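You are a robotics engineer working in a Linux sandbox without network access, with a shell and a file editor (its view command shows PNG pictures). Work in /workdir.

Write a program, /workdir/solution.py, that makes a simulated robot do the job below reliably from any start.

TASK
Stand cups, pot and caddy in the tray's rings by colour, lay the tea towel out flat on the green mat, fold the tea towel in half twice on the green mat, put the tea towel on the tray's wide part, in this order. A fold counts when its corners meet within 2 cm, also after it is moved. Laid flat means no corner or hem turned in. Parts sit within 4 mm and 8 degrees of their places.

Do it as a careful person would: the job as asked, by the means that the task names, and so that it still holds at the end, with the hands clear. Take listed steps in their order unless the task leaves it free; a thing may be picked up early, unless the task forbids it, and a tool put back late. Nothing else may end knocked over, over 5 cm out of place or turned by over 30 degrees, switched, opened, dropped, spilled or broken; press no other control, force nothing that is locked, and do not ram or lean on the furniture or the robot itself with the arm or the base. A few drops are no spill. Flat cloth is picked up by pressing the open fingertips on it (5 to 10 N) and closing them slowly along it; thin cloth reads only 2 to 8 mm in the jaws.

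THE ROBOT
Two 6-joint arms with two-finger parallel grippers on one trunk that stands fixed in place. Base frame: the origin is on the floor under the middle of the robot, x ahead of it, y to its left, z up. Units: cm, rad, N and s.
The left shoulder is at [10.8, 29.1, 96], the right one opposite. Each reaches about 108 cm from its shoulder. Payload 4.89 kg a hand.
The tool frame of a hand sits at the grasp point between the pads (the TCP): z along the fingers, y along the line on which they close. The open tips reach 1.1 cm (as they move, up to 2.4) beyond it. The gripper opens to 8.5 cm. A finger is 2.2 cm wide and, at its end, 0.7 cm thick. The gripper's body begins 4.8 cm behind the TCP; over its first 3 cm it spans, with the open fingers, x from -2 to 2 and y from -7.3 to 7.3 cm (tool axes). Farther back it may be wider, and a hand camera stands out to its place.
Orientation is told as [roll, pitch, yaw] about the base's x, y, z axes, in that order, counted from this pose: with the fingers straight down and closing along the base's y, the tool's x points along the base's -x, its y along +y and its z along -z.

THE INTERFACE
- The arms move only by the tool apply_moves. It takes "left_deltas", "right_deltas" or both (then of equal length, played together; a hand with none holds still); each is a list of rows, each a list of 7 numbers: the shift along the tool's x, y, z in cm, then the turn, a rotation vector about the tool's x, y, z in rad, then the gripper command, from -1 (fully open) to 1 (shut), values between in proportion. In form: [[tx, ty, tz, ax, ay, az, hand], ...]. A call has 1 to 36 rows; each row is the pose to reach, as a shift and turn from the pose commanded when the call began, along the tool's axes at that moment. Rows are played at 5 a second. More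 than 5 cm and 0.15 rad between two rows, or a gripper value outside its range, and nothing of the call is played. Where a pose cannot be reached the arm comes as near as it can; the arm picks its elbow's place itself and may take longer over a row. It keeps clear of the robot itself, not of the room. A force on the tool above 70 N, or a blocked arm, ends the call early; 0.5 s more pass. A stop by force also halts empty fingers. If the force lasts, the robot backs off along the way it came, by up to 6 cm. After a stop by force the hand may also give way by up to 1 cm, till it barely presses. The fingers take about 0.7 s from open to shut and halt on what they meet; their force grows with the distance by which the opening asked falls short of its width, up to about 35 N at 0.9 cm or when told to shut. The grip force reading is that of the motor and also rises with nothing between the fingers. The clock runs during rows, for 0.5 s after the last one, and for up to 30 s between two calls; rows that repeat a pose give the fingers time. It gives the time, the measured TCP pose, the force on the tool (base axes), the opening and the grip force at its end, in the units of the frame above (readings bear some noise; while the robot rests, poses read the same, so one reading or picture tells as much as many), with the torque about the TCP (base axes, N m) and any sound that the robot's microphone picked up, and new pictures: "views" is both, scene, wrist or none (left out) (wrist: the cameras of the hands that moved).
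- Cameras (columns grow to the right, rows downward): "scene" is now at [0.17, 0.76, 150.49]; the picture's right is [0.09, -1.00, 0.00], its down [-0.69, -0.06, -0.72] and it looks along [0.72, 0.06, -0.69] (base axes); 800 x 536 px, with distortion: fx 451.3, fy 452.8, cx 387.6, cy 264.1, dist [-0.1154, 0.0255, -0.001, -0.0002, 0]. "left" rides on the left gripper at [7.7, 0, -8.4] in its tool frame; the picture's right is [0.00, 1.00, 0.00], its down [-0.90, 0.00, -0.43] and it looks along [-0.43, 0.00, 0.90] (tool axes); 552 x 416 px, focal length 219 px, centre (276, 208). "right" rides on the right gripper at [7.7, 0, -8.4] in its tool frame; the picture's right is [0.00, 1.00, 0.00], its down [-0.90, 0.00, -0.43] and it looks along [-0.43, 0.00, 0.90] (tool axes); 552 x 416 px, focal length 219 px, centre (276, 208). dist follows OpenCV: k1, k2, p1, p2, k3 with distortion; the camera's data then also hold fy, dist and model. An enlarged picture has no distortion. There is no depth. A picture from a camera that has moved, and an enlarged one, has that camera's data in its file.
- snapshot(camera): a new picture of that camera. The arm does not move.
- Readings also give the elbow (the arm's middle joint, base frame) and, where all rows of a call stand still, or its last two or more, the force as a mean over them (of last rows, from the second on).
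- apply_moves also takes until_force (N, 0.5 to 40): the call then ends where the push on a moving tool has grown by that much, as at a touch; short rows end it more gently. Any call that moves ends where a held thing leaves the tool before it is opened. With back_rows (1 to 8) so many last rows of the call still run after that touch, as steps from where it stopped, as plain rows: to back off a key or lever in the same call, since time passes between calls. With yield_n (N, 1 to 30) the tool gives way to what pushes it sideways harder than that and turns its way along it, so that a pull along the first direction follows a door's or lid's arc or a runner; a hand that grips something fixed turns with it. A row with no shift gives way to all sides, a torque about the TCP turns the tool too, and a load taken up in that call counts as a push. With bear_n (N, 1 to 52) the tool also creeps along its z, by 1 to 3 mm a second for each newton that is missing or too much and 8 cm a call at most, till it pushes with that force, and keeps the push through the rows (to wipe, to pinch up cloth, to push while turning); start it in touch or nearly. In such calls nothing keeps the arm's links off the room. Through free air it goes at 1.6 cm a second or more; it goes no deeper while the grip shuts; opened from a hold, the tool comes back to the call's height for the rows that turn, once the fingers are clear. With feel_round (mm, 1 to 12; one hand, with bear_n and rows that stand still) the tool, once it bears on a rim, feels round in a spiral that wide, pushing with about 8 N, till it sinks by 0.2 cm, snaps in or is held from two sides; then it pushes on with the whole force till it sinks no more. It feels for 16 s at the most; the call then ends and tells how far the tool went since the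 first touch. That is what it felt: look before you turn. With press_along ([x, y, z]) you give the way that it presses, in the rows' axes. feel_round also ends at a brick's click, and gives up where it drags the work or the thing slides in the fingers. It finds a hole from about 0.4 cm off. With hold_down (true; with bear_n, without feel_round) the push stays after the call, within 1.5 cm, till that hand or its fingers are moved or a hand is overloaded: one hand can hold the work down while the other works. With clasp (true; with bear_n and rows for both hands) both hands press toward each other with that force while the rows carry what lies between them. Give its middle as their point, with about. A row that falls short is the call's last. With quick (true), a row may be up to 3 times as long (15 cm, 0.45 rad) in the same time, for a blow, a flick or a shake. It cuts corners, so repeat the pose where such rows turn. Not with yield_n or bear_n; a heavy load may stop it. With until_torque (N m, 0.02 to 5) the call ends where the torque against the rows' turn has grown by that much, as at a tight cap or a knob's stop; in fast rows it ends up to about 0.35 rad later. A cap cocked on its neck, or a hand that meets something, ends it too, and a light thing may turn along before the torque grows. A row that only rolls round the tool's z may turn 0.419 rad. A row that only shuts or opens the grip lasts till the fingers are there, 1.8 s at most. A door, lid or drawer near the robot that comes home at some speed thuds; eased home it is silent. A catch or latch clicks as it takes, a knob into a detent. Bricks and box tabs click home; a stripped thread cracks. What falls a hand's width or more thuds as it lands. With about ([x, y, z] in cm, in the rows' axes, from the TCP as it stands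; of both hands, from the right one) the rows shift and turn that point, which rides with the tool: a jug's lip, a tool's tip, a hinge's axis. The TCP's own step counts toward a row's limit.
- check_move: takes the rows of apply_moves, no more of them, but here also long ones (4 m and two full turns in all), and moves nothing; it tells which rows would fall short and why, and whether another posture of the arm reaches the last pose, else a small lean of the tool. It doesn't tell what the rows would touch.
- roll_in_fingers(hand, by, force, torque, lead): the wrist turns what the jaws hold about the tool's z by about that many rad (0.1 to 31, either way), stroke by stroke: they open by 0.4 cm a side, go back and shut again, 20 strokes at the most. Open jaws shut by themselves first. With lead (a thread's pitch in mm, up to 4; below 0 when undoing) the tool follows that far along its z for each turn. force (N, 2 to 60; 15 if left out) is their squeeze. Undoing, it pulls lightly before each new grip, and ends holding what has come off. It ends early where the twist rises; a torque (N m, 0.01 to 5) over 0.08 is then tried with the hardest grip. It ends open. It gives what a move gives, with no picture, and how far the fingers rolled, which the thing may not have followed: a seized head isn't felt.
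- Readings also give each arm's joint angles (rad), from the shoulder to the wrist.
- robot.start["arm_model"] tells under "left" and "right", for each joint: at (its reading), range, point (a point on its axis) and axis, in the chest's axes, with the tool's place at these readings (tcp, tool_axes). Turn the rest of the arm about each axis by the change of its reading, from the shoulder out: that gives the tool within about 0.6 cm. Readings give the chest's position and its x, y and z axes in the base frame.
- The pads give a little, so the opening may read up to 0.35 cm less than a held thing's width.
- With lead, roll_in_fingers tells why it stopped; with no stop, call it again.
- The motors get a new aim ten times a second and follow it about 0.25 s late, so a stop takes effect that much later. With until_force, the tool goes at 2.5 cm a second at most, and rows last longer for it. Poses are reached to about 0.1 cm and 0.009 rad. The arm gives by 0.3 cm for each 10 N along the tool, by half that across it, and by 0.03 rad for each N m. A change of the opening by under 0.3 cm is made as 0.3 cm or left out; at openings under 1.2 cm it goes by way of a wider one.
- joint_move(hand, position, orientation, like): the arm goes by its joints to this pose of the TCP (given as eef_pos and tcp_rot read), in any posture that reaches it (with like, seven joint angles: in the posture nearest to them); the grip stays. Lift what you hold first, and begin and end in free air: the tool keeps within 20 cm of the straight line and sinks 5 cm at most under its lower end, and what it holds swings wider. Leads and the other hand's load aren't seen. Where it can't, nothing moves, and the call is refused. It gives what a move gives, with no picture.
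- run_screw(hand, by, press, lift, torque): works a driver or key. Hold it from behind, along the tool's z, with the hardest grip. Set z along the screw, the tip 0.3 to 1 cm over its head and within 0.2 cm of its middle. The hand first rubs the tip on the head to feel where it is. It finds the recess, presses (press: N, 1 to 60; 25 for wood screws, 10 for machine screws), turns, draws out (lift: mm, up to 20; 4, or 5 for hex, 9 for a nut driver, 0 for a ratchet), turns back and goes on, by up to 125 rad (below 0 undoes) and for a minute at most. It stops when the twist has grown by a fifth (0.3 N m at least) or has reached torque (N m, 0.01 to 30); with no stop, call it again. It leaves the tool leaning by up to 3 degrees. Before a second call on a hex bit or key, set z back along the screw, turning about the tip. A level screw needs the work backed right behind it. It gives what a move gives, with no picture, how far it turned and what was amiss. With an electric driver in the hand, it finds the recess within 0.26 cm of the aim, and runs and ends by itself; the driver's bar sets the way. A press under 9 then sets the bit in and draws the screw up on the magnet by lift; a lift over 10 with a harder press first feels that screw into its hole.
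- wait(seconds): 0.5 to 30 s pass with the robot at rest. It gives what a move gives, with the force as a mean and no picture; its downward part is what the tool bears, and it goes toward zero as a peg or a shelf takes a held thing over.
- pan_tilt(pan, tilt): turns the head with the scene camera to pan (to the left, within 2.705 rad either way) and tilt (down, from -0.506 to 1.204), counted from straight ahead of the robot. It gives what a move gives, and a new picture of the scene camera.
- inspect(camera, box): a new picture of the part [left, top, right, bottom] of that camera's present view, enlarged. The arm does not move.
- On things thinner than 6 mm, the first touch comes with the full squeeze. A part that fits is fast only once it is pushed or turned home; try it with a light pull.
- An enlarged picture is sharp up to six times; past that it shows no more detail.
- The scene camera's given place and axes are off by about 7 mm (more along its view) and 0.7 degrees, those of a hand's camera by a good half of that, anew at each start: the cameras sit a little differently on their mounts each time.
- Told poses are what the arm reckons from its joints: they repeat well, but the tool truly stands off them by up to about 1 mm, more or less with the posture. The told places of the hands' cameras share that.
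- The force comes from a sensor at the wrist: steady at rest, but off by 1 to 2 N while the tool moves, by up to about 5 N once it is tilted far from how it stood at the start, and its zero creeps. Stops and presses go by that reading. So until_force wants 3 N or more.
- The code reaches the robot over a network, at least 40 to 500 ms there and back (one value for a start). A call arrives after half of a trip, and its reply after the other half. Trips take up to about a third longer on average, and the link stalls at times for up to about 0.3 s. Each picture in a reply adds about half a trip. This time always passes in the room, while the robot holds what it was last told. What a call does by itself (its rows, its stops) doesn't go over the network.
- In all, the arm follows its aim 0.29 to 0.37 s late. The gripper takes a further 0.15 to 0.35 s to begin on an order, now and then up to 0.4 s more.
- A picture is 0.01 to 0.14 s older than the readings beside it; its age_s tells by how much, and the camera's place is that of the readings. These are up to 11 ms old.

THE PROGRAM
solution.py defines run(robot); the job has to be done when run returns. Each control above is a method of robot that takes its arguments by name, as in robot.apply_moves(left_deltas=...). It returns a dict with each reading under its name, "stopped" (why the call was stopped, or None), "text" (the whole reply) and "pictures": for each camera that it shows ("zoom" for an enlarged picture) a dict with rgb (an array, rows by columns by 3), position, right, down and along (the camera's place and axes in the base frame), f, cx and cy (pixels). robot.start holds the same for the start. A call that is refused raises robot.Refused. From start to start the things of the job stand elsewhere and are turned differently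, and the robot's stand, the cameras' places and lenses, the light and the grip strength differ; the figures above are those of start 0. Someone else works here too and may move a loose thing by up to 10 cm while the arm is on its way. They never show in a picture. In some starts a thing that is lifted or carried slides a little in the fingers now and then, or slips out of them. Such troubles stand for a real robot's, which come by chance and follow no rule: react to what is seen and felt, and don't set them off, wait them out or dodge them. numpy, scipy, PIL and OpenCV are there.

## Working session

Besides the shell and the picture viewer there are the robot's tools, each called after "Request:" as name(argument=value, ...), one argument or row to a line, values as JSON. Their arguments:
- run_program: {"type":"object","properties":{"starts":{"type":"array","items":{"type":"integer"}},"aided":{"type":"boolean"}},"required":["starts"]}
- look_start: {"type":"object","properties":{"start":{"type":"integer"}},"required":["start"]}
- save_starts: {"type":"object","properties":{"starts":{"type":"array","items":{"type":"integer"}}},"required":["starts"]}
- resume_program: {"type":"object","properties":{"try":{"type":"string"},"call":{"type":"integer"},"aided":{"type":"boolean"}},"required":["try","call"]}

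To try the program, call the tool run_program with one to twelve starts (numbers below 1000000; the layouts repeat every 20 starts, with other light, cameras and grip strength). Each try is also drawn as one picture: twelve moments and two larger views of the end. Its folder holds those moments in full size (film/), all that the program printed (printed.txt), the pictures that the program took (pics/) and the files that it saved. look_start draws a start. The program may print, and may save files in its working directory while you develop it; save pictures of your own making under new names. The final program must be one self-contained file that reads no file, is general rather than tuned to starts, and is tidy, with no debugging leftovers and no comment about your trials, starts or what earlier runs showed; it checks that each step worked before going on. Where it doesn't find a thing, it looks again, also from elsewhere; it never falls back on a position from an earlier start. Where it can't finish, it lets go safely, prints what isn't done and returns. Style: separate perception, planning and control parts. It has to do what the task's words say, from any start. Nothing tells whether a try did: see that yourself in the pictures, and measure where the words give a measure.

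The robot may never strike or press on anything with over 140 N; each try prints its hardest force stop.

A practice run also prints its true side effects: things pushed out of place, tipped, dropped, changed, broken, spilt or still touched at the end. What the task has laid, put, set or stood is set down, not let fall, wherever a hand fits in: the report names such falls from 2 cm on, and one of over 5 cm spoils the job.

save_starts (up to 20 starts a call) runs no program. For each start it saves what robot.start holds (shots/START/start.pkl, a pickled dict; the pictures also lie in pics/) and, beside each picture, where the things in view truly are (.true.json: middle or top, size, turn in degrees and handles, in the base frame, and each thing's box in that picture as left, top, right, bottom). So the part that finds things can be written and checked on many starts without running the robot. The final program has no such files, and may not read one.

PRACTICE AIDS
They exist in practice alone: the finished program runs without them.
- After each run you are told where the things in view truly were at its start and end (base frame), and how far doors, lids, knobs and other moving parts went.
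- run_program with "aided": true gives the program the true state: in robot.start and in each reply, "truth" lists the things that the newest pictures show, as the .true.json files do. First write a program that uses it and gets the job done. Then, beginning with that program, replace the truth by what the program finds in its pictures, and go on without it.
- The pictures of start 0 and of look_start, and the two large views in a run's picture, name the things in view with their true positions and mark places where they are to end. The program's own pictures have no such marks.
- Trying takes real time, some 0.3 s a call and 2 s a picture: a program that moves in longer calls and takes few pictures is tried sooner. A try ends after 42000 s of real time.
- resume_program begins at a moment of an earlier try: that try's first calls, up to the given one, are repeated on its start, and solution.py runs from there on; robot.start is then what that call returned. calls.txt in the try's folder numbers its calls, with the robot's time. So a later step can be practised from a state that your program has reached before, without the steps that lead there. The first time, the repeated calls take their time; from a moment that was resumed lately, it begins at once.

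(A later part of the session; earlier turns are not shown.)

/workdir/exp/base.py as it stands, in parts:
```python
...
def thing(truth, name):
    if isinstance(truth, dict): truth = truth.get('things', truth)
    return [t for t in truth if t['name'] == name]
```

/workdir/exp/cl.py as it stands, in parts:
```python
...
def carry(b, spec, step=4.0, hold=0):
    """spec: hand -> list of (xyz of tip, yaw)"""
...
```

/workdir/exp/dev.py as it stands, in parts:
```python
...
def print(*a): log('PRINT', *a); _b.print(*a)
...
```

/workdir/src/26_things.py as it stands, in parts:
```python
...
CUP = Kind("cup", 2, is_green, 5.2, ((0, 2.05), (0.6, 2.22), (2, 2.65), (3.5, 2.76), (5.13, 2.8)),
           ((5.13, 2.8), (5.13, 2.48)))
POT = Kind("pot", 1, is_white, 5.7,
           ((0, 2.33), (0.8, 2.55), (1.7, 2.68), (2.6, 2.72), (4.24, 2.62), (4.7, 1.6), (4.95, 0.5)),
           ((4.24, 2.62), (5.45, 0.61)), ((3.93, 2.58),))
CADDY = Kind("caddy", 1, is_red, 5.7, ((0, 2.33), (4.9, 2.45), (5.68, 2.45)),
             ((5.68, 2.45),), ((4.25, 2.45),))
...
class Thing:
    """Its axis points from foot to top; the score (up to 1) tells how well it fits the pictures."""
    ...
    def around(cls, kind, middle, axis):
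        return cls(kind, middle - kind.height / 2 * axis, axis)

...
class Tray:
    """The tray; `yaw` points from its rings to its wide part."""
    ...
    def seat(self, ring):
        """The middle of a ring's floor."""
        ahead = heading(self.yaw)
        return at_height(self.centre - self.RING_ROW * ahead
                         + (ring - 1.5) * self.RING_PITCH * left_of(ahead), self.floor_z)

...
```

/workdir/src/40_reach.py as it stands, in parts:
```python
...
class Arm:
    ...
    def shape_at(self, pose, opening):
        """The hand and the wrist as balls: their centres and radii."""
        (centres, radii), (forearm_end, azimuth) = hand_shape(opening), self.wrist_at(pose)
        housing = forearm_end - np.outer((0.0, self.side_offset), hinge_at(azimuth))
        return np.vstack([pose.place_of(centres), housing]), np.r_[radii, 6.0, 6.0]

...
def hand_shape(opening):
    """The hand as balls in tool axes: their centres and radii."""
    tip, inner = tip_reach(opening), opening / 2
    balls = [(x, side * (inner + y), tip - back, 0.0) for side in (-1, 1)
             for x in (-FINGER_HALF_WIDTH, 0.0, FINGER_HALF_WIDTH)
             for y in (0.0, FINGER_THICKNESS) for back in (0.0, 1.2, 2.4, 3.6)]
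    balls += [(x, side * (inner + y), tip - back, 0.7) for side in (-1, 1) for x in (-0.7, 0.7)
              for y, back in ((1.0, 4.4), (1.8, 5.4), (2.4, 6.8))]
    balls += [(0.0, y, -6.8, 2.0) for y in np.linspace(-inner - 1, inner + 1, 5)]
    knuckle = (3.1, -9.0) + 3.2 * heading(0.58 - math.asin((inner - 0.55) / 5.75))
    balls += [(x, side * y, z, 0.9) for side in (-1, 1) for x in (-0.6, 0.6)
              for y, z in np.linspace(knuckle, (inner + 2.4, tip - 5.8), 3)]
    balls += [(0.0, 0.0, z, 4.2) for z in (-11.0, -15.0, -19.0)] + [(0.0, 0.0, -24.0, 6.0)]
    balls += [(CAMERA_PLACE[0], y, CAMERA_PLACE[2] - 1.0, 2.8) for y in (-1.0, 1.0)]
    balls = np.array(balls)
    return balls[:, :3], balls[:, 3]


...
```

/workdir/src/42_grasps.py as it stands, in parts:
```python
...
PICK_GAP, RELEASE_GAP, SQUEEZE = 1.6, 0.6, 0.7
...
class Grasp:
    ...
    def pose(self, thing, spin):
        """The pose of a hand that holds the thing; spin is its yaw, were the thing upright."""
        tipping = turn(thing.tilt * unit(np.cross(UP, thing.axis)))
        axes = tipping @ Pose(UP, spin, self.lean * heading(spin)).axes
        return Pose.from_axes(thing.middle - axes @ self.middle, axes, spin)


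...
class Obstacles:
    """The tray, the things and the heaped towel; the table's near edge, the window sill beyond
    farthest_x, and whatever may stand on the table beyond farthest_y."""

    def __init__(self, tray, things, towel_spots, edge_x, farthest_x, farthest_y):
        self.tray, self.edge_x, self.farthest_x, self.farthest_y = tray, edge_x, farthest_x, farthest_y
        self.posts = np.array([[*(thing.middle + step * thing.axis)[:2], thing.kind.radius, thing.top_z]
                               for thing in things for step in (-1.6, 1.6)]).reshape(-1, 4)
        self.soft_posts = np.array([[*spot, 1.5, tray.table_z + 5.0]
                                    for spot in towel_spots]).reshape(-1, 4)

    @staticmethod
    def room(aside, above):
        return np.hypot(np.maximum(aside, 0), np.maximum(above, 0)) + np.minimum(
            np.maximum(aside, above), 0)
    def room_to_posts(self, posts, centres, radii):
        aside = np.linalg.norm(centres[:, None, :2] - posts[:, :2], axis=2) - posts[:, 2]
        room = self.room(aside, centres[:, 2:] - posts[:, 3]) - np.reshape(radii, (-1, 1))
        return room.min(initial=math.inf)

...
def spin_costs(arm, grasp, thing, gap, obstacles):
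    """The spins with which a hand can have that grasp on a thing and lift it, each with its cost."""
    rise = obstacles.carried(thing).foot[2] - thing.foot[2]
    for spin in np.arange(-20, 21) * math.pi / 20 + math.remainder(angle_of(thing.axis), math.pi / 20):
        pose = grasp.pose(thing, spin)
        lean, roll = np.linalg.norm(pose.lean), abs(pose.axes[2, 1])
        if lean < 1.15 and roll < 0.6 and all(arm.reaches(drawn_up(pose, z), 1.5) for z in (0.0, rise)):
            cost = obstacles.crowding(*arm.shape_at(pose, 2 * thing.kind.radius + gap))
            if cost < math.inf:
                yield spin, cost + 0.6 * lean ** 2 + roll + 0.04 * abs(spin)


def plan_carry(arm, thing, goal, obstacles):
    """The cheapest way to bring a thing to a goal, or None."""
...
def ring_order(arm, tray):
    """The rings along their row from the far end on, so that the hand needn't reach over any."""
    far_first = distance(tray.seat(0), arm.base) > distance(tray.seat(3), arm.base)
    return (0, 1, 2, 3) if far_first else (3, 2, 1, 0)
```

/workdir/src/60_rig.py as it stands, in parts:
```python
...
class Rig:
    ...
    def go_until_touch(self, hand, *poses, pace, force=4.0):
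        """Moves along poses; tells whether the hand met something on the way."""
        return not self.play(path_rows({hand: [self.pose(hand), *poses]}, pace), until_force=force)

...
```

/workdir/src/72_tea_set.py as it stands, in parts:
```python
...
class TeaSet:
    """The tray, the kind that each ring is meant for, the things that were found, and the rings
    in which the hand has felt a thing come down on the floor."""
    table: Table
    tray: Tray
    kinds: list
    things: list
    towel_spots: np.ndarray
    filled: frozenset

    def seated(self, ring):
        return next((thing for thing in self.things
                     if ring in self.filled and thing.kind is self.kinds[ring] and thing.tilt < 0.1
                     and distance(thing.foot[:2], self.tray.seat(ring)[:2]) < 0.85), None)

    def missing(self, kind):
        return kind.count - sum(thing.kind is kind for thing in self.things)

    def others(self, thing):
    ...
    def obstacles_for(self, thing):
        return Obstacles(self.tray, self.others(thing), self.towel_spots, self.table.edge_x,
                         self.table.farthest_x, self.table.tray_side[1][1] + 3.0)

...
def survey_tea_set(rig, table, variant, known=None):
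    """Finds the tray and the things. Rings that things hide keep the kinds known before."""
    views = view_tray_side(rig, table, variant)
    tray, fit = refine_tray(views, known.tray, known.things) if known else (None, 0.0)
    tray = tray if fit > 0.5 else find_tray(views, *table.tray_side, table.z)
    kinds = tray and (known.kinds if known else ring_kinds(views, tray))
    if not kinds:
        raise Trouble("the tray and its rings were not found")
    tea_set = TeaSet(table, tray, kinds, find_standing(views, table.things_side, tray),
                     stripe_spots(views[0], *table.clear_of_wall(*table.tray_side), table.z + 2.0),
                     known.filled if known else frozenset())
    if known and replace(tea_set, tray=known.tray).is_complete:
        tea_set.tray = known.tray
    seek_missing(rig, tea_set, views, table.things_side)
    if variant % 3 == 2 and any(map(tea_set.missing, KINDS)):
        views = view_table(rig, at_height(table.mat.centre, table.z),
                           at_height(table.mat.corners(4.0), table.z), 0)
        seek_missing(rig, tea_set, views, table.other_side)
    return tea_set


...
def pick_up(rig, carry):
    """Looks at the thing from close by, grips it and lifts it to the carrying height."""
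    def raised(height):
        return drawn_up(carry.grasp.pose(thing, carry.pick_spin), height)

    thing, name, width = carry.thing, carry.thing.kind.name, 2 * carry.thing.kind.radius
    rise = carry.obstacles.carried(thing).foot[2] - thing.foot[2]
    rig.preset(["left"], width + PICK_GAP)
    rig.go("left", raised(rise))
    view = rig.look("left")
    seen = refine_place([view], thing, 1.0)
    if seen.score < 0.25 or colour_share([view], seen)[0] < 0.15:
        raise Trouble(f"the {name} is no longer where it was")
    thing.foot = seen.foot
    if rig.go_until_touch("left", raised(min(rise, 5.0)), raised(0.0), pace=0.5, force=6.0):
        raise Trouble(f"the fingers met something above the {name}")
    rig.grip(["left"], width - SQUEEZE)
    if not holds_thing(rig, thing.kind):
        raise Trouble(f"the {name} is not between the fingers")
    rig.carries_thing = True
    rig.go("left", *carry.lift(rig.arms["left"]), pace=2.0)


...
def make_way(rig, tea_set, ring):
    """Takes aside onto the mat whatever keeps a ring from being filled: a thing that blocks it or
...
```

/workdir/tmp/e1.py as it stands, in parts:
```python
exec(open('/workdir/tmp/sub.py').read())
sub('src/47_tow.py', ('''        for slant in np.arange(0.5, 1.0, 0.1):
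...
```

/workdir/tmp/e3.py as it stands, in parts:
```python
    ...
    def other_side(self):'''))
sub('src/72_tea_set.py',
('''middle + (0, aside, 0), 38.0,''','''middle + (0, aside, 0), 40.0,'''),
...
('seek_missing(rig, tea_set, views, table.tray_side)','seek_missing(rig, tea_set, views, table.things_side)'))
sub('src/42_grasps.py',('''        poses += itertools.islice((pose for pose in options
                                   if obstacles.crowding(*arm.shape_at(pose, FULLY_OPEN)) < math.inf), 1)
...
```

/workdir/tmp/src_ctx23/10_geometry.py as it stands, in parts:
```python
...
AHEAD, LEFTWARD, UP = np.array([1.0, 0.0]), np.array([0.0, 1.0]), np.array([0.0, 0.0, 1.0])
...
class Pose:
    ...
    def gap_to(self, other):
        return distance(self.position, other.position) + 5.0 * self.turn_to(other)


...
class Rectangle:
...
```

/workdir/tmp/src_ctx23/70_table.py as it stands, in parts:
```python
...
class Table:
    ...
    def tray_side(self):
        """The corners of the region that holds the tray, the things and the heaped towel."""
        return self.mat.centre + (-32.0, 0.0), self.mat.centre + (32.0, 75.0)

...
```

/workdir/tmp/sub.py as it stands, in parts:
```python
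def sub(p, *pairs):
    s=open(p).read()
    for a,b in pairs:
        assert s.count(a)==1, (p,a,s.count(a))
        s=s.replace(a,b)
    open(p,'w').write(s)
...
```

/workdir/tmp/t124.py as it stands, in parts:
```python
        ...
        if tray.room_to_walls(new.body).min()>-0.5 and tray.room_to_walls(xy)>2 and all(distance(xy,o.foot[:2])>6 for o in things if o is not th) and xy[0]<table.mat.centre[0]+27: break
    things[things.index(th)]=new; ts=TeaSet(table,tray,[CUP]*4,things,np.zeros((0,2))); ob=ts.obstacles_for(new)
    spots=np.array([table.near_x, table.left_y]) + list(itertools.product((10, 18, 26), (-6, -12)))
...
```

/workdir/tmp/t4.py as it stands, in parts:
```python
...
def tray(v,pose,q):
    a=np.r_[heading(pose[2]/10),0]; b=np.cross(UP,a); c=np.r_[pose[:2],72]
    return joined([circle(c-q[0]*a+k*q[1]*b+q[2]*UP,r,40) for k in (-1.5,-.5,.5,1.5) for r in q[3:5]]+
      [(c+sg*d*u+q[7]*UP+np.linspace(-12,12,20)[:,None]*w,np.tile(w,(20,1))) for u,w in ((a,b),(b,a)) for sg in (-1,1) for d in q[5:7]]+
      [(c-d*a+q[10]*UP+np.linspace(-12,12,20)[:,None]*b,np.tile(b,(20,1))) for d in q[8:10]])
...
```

View /workdir/tmp/m.png

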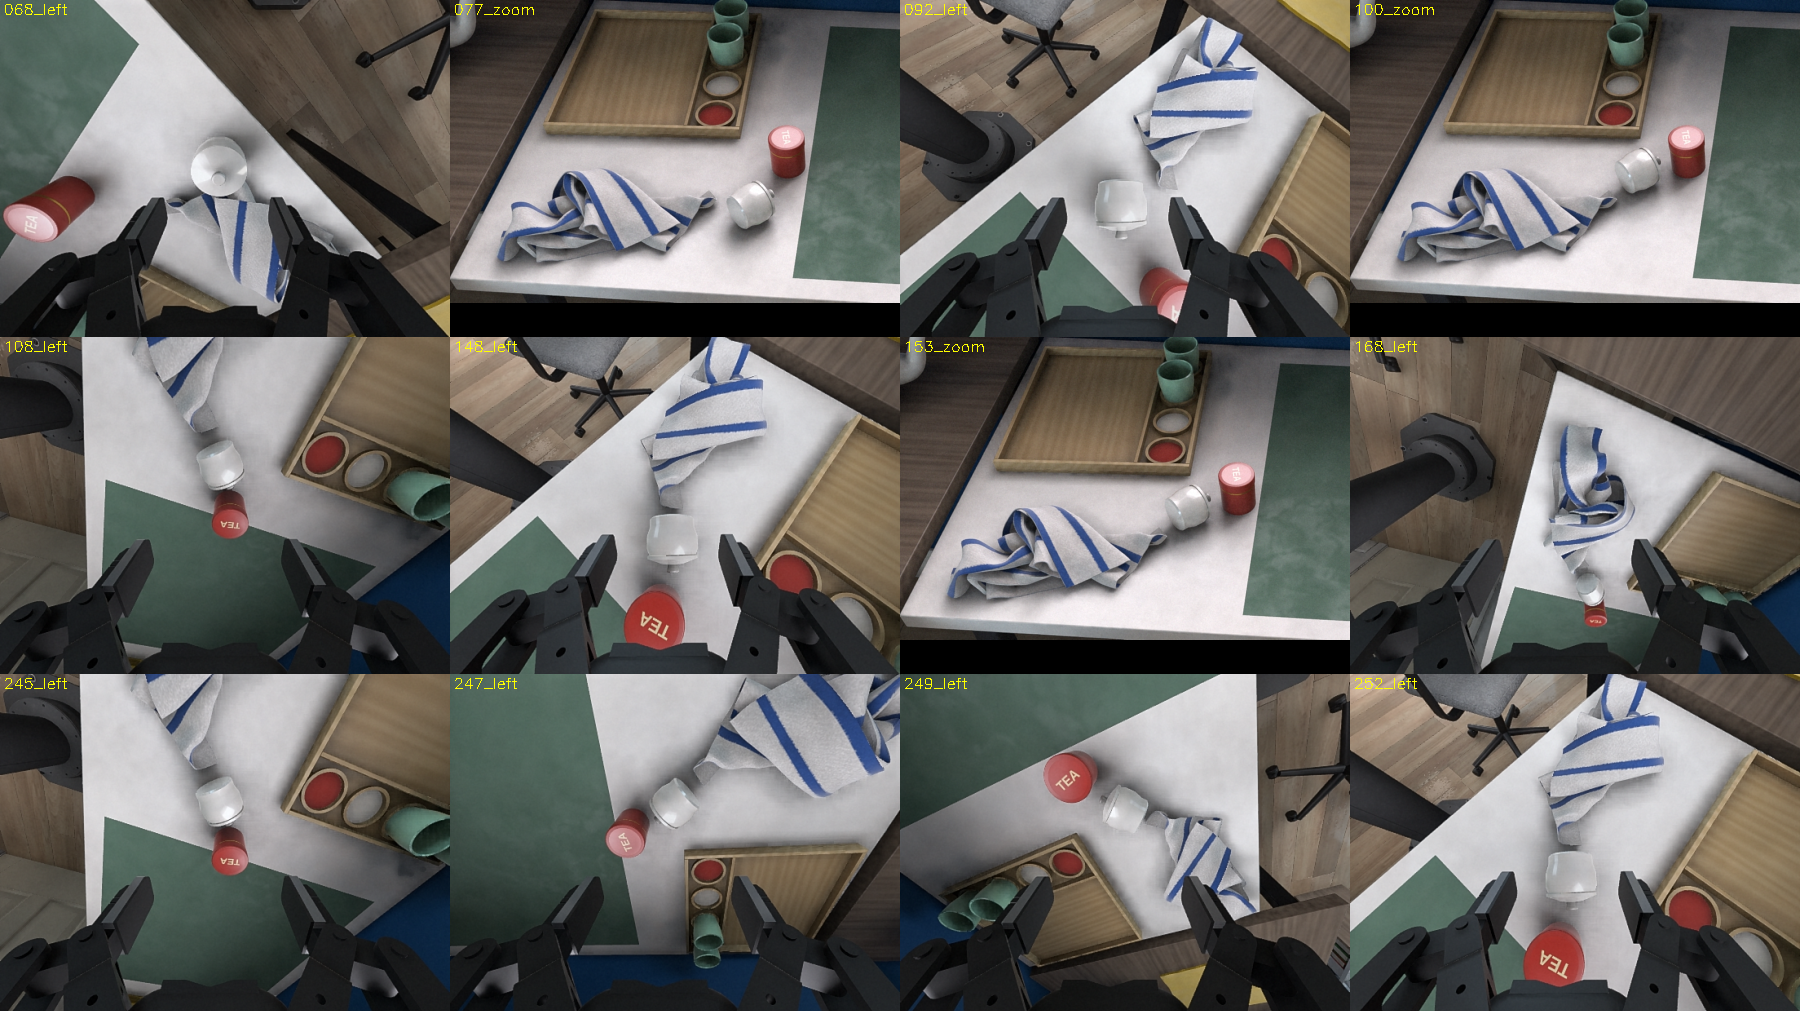

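```bash
cd /workdir; python3 - <<'E'
exec(open('/workdir/tmp/sub.py').read())
sub('src/42_grasps.py',
('''    farthest_x, and whatever may stand on the table beyond farthest_y."""

    def __init__(self, tray, things, towel_spots, edge_x, farthest_x, farthest_y):
        self.tray, self.edge_x, self.farthest_x, self.farthest_y = tray, edge_x, farthest_x, farthest_y
''','''    farthest_x, and whatever may stand on the table beyond farthest_y. `barred` lists the poses on
    the way to which the hand has met something."""

    def __init__(self, tray, things, towel_spots, edge_x, farthest_x, farthest_y, barred):
        self.tray, self.barred = tray, barred
        self.edge_x, self.farthest_x, self.farthest_y = edge_x, farthest_x, farthest_y
'''),
('''            if cost < math.inf:
                yield spin''','''            if cost < math.inf and all(pose.gap_to(barred) > 1.8 for barred in obstacles.barred):
                yield spin'''))
sub('src/72_tea_set.py',
('''    """The tray, the kind that each ring is meant for, the things that were found, and the rings
    in which the hand has felt a thing come down on the floor."""''',
'''    """The tray, the kind that each ring is meant for, the things that were found, the rings in
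    which the hand has felt a thing come down on the floor, and the poses found to be barred."""'''),
("    filled: frozenset\n","    filled: frozenset\n    barred: list\n"),
("self.table.tray_side[1][1] + 3.0)","self.table.tray_side[1][1] + 3.0, self.barred)"),
("known.filled if known else frozenset())","*((known.filled, known.barred) if known else (frozenset(), [])))"),
('''    if rig.go_until_touch("left", raised(min(rise, 5.0)), raised(0.0), pace=0.5, force=6.0):
        raise''','''    touched = rig.go_until_touch("left", raised(min(rise, 5.0)), raised(0.0), pace=0.5, force=6.0)
    if touched and rig.pose("left").gap_to(raised(0.0)) > 0.7:
        carry.obstacles.barred.append(raised(0.0))
        raise'''))
E
cat > tmp/t153.py <<'E'
exec(open('/workdir/tmp/t121.py').read().split('for dx')[0])
import types
table=Table(72.03,Rectangle(np.array([79,-15.2]),LEFTWARD,54,52),50); tray=Tray(np.array([90.76,36.82]),math.radians(92),72.03)
az,tl=math.radians(-49),math.radians(94)
pot=Thing.around(POT,np.array([68.58,20.36,74.64]),np.array([math.cos(az)*math.sin(tl),math.sin(az)*math.sin(tl),math.cos(tl)]))
order=ring_order(arm,tray); kinds=[None]*4
for r,k in zip(order,(CUP,CUP,POT,CADDY)): kinds[r]=k
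ts=TeaSet(table,tray,kinds,[Thing(CUP,tray.seat(order[0]),UP),Thing(CUP,tray.seat(order[1]),UP),pot,Thing(CADDY,np.array([71.98,14.5,72.03]),UP)],np.zeros((0,2)),frozenset(order[:2]),[])
rig=types.SimpleNamespace(arms={'left':arm})
def carry_out(rig,carry,lower): 
    print('  moves',carry.thing.kind.name,carry.thing.middle,'to',carry.goal.middle,carry.grasp.lean,carry.pick_spin); ts.barred.append(carry.grasp.pose(carry.thing,carry.pick_spin))
for k in range(7):
    ob=ts.obstacles_for(pot); c=plan_carry(arm,pot,Thing(POT,tray.seat(order[2]),UP),ob)
    if c is None: make_way(rig,ts,order[2]); continue
    p=c.grasp.pose(pot,c.pick_spin); cen,rad=arm.shape_at(p,2*POT.radius+PICK_GAP)
    rooms=[ob.room_to_posts(ob.posts,cen[i:i+1],rad[i]) for i in range(len(rad))]; i=int(np.argmin(rooms))
    print(round(c.grasp.lean,2),round(c.pick_spin,2),p.position,p.lean,'room',round(rooms[i],2),(cen[i]-p.position)@p.axes,rad[i]); ts.barred.append(p)
E
python3 tmp/t153.py; grep -n "CAP\|PRINT\|stopped" runs/058_start239/log.txt | cut -c1-200
```

```text
-1.0 2.29 [69.3  19.53 75.32] [-0.42  0.48] room 1.03 [ 7.7  1.  -9.4] 2.8
0.9 -0.86 [69.63 19.16 75.71] [-0.49  0.56] room 1.0 [-0.   -2.26 -6.8 ] 2.0
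-1.1 2.6 [69.12 19.11 75.82] [-0.14  0.6 ] room 1.19 [ 0.    2.26 -6.8 ] 2.0
-1.1 1.97 [69.74 19.65 75.82] [-0.58  0.22] room 1.1 [ 1.1   3.52 -2.07] 0.0
1.0 -1.17 [69.83 19.52 75.74] [-0.64  0.3 ] room 0.84 [-1.1  -3.52 -2.07] 0.0
1.0 -0.54 [69.24 19.   75.74] [-0.21  0.67] room 0.62 [-0.   -2.26 -6.8 ] 2.0
-0.8 2.13 [69.82 19.19 75.59] [-0.65  0.55] room 0.33 [-0.  -0.  -6.8] 2.0
8:  7 real   15 t  18.3 n21 r [68.55, -24.3, 74.4] [0.   0.   0.01] F[0.1, 0.9, 1.4] w2.95 g0.1 stopped in row 5 (right hand): the force on the tool changed by as muc
57: 37 real  126 t  77.4 n25 l [78.52, 25.39, 79.25] [0.   0.01 0.  ] F[0.9, 0.2, 1.3] w5.44 g18.0 stopped in row 15 (left hand): the force on the tool changed by as muc
79: 49 real  150 t 101.7 n21 l [78.03, 32.09, 76.62] [ 0.    0.   -0.95] F[0.0, -0.1, 2.1] w5.52 g19.8 stopped in row 14 (left hand): the force on the tool changed by as muc
101: 61 real  174 t 126.6 n21 l [77.57, 38.83, 76.53] [ 0.   -0.   -0.95] F[-0.3, -0.9, 1.2] w5.33 g20.7 stopped in row 14 (left hand): the force on the tool changed by as muc
123: 73 real  201 t 152.1 n20 l [77.02, 45.85, 76.68] [-0.01 -0.1  -0.95] F[0.6, 0.0, 1.0] w4.84 g26.3 stopped in row 14 (left hand): the force on the tool changed by as muc
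171: 99 real  320 t 235.1 n20 l [78.22, 25.45, 76.99] [ 0.   -0.19 -1.1 ] F[0.2, 0.5, -0.1] w5.47 g19.7 stopped in row 12 (left hand): the force on the tool changed by as muc
184:PRINT Done.
```

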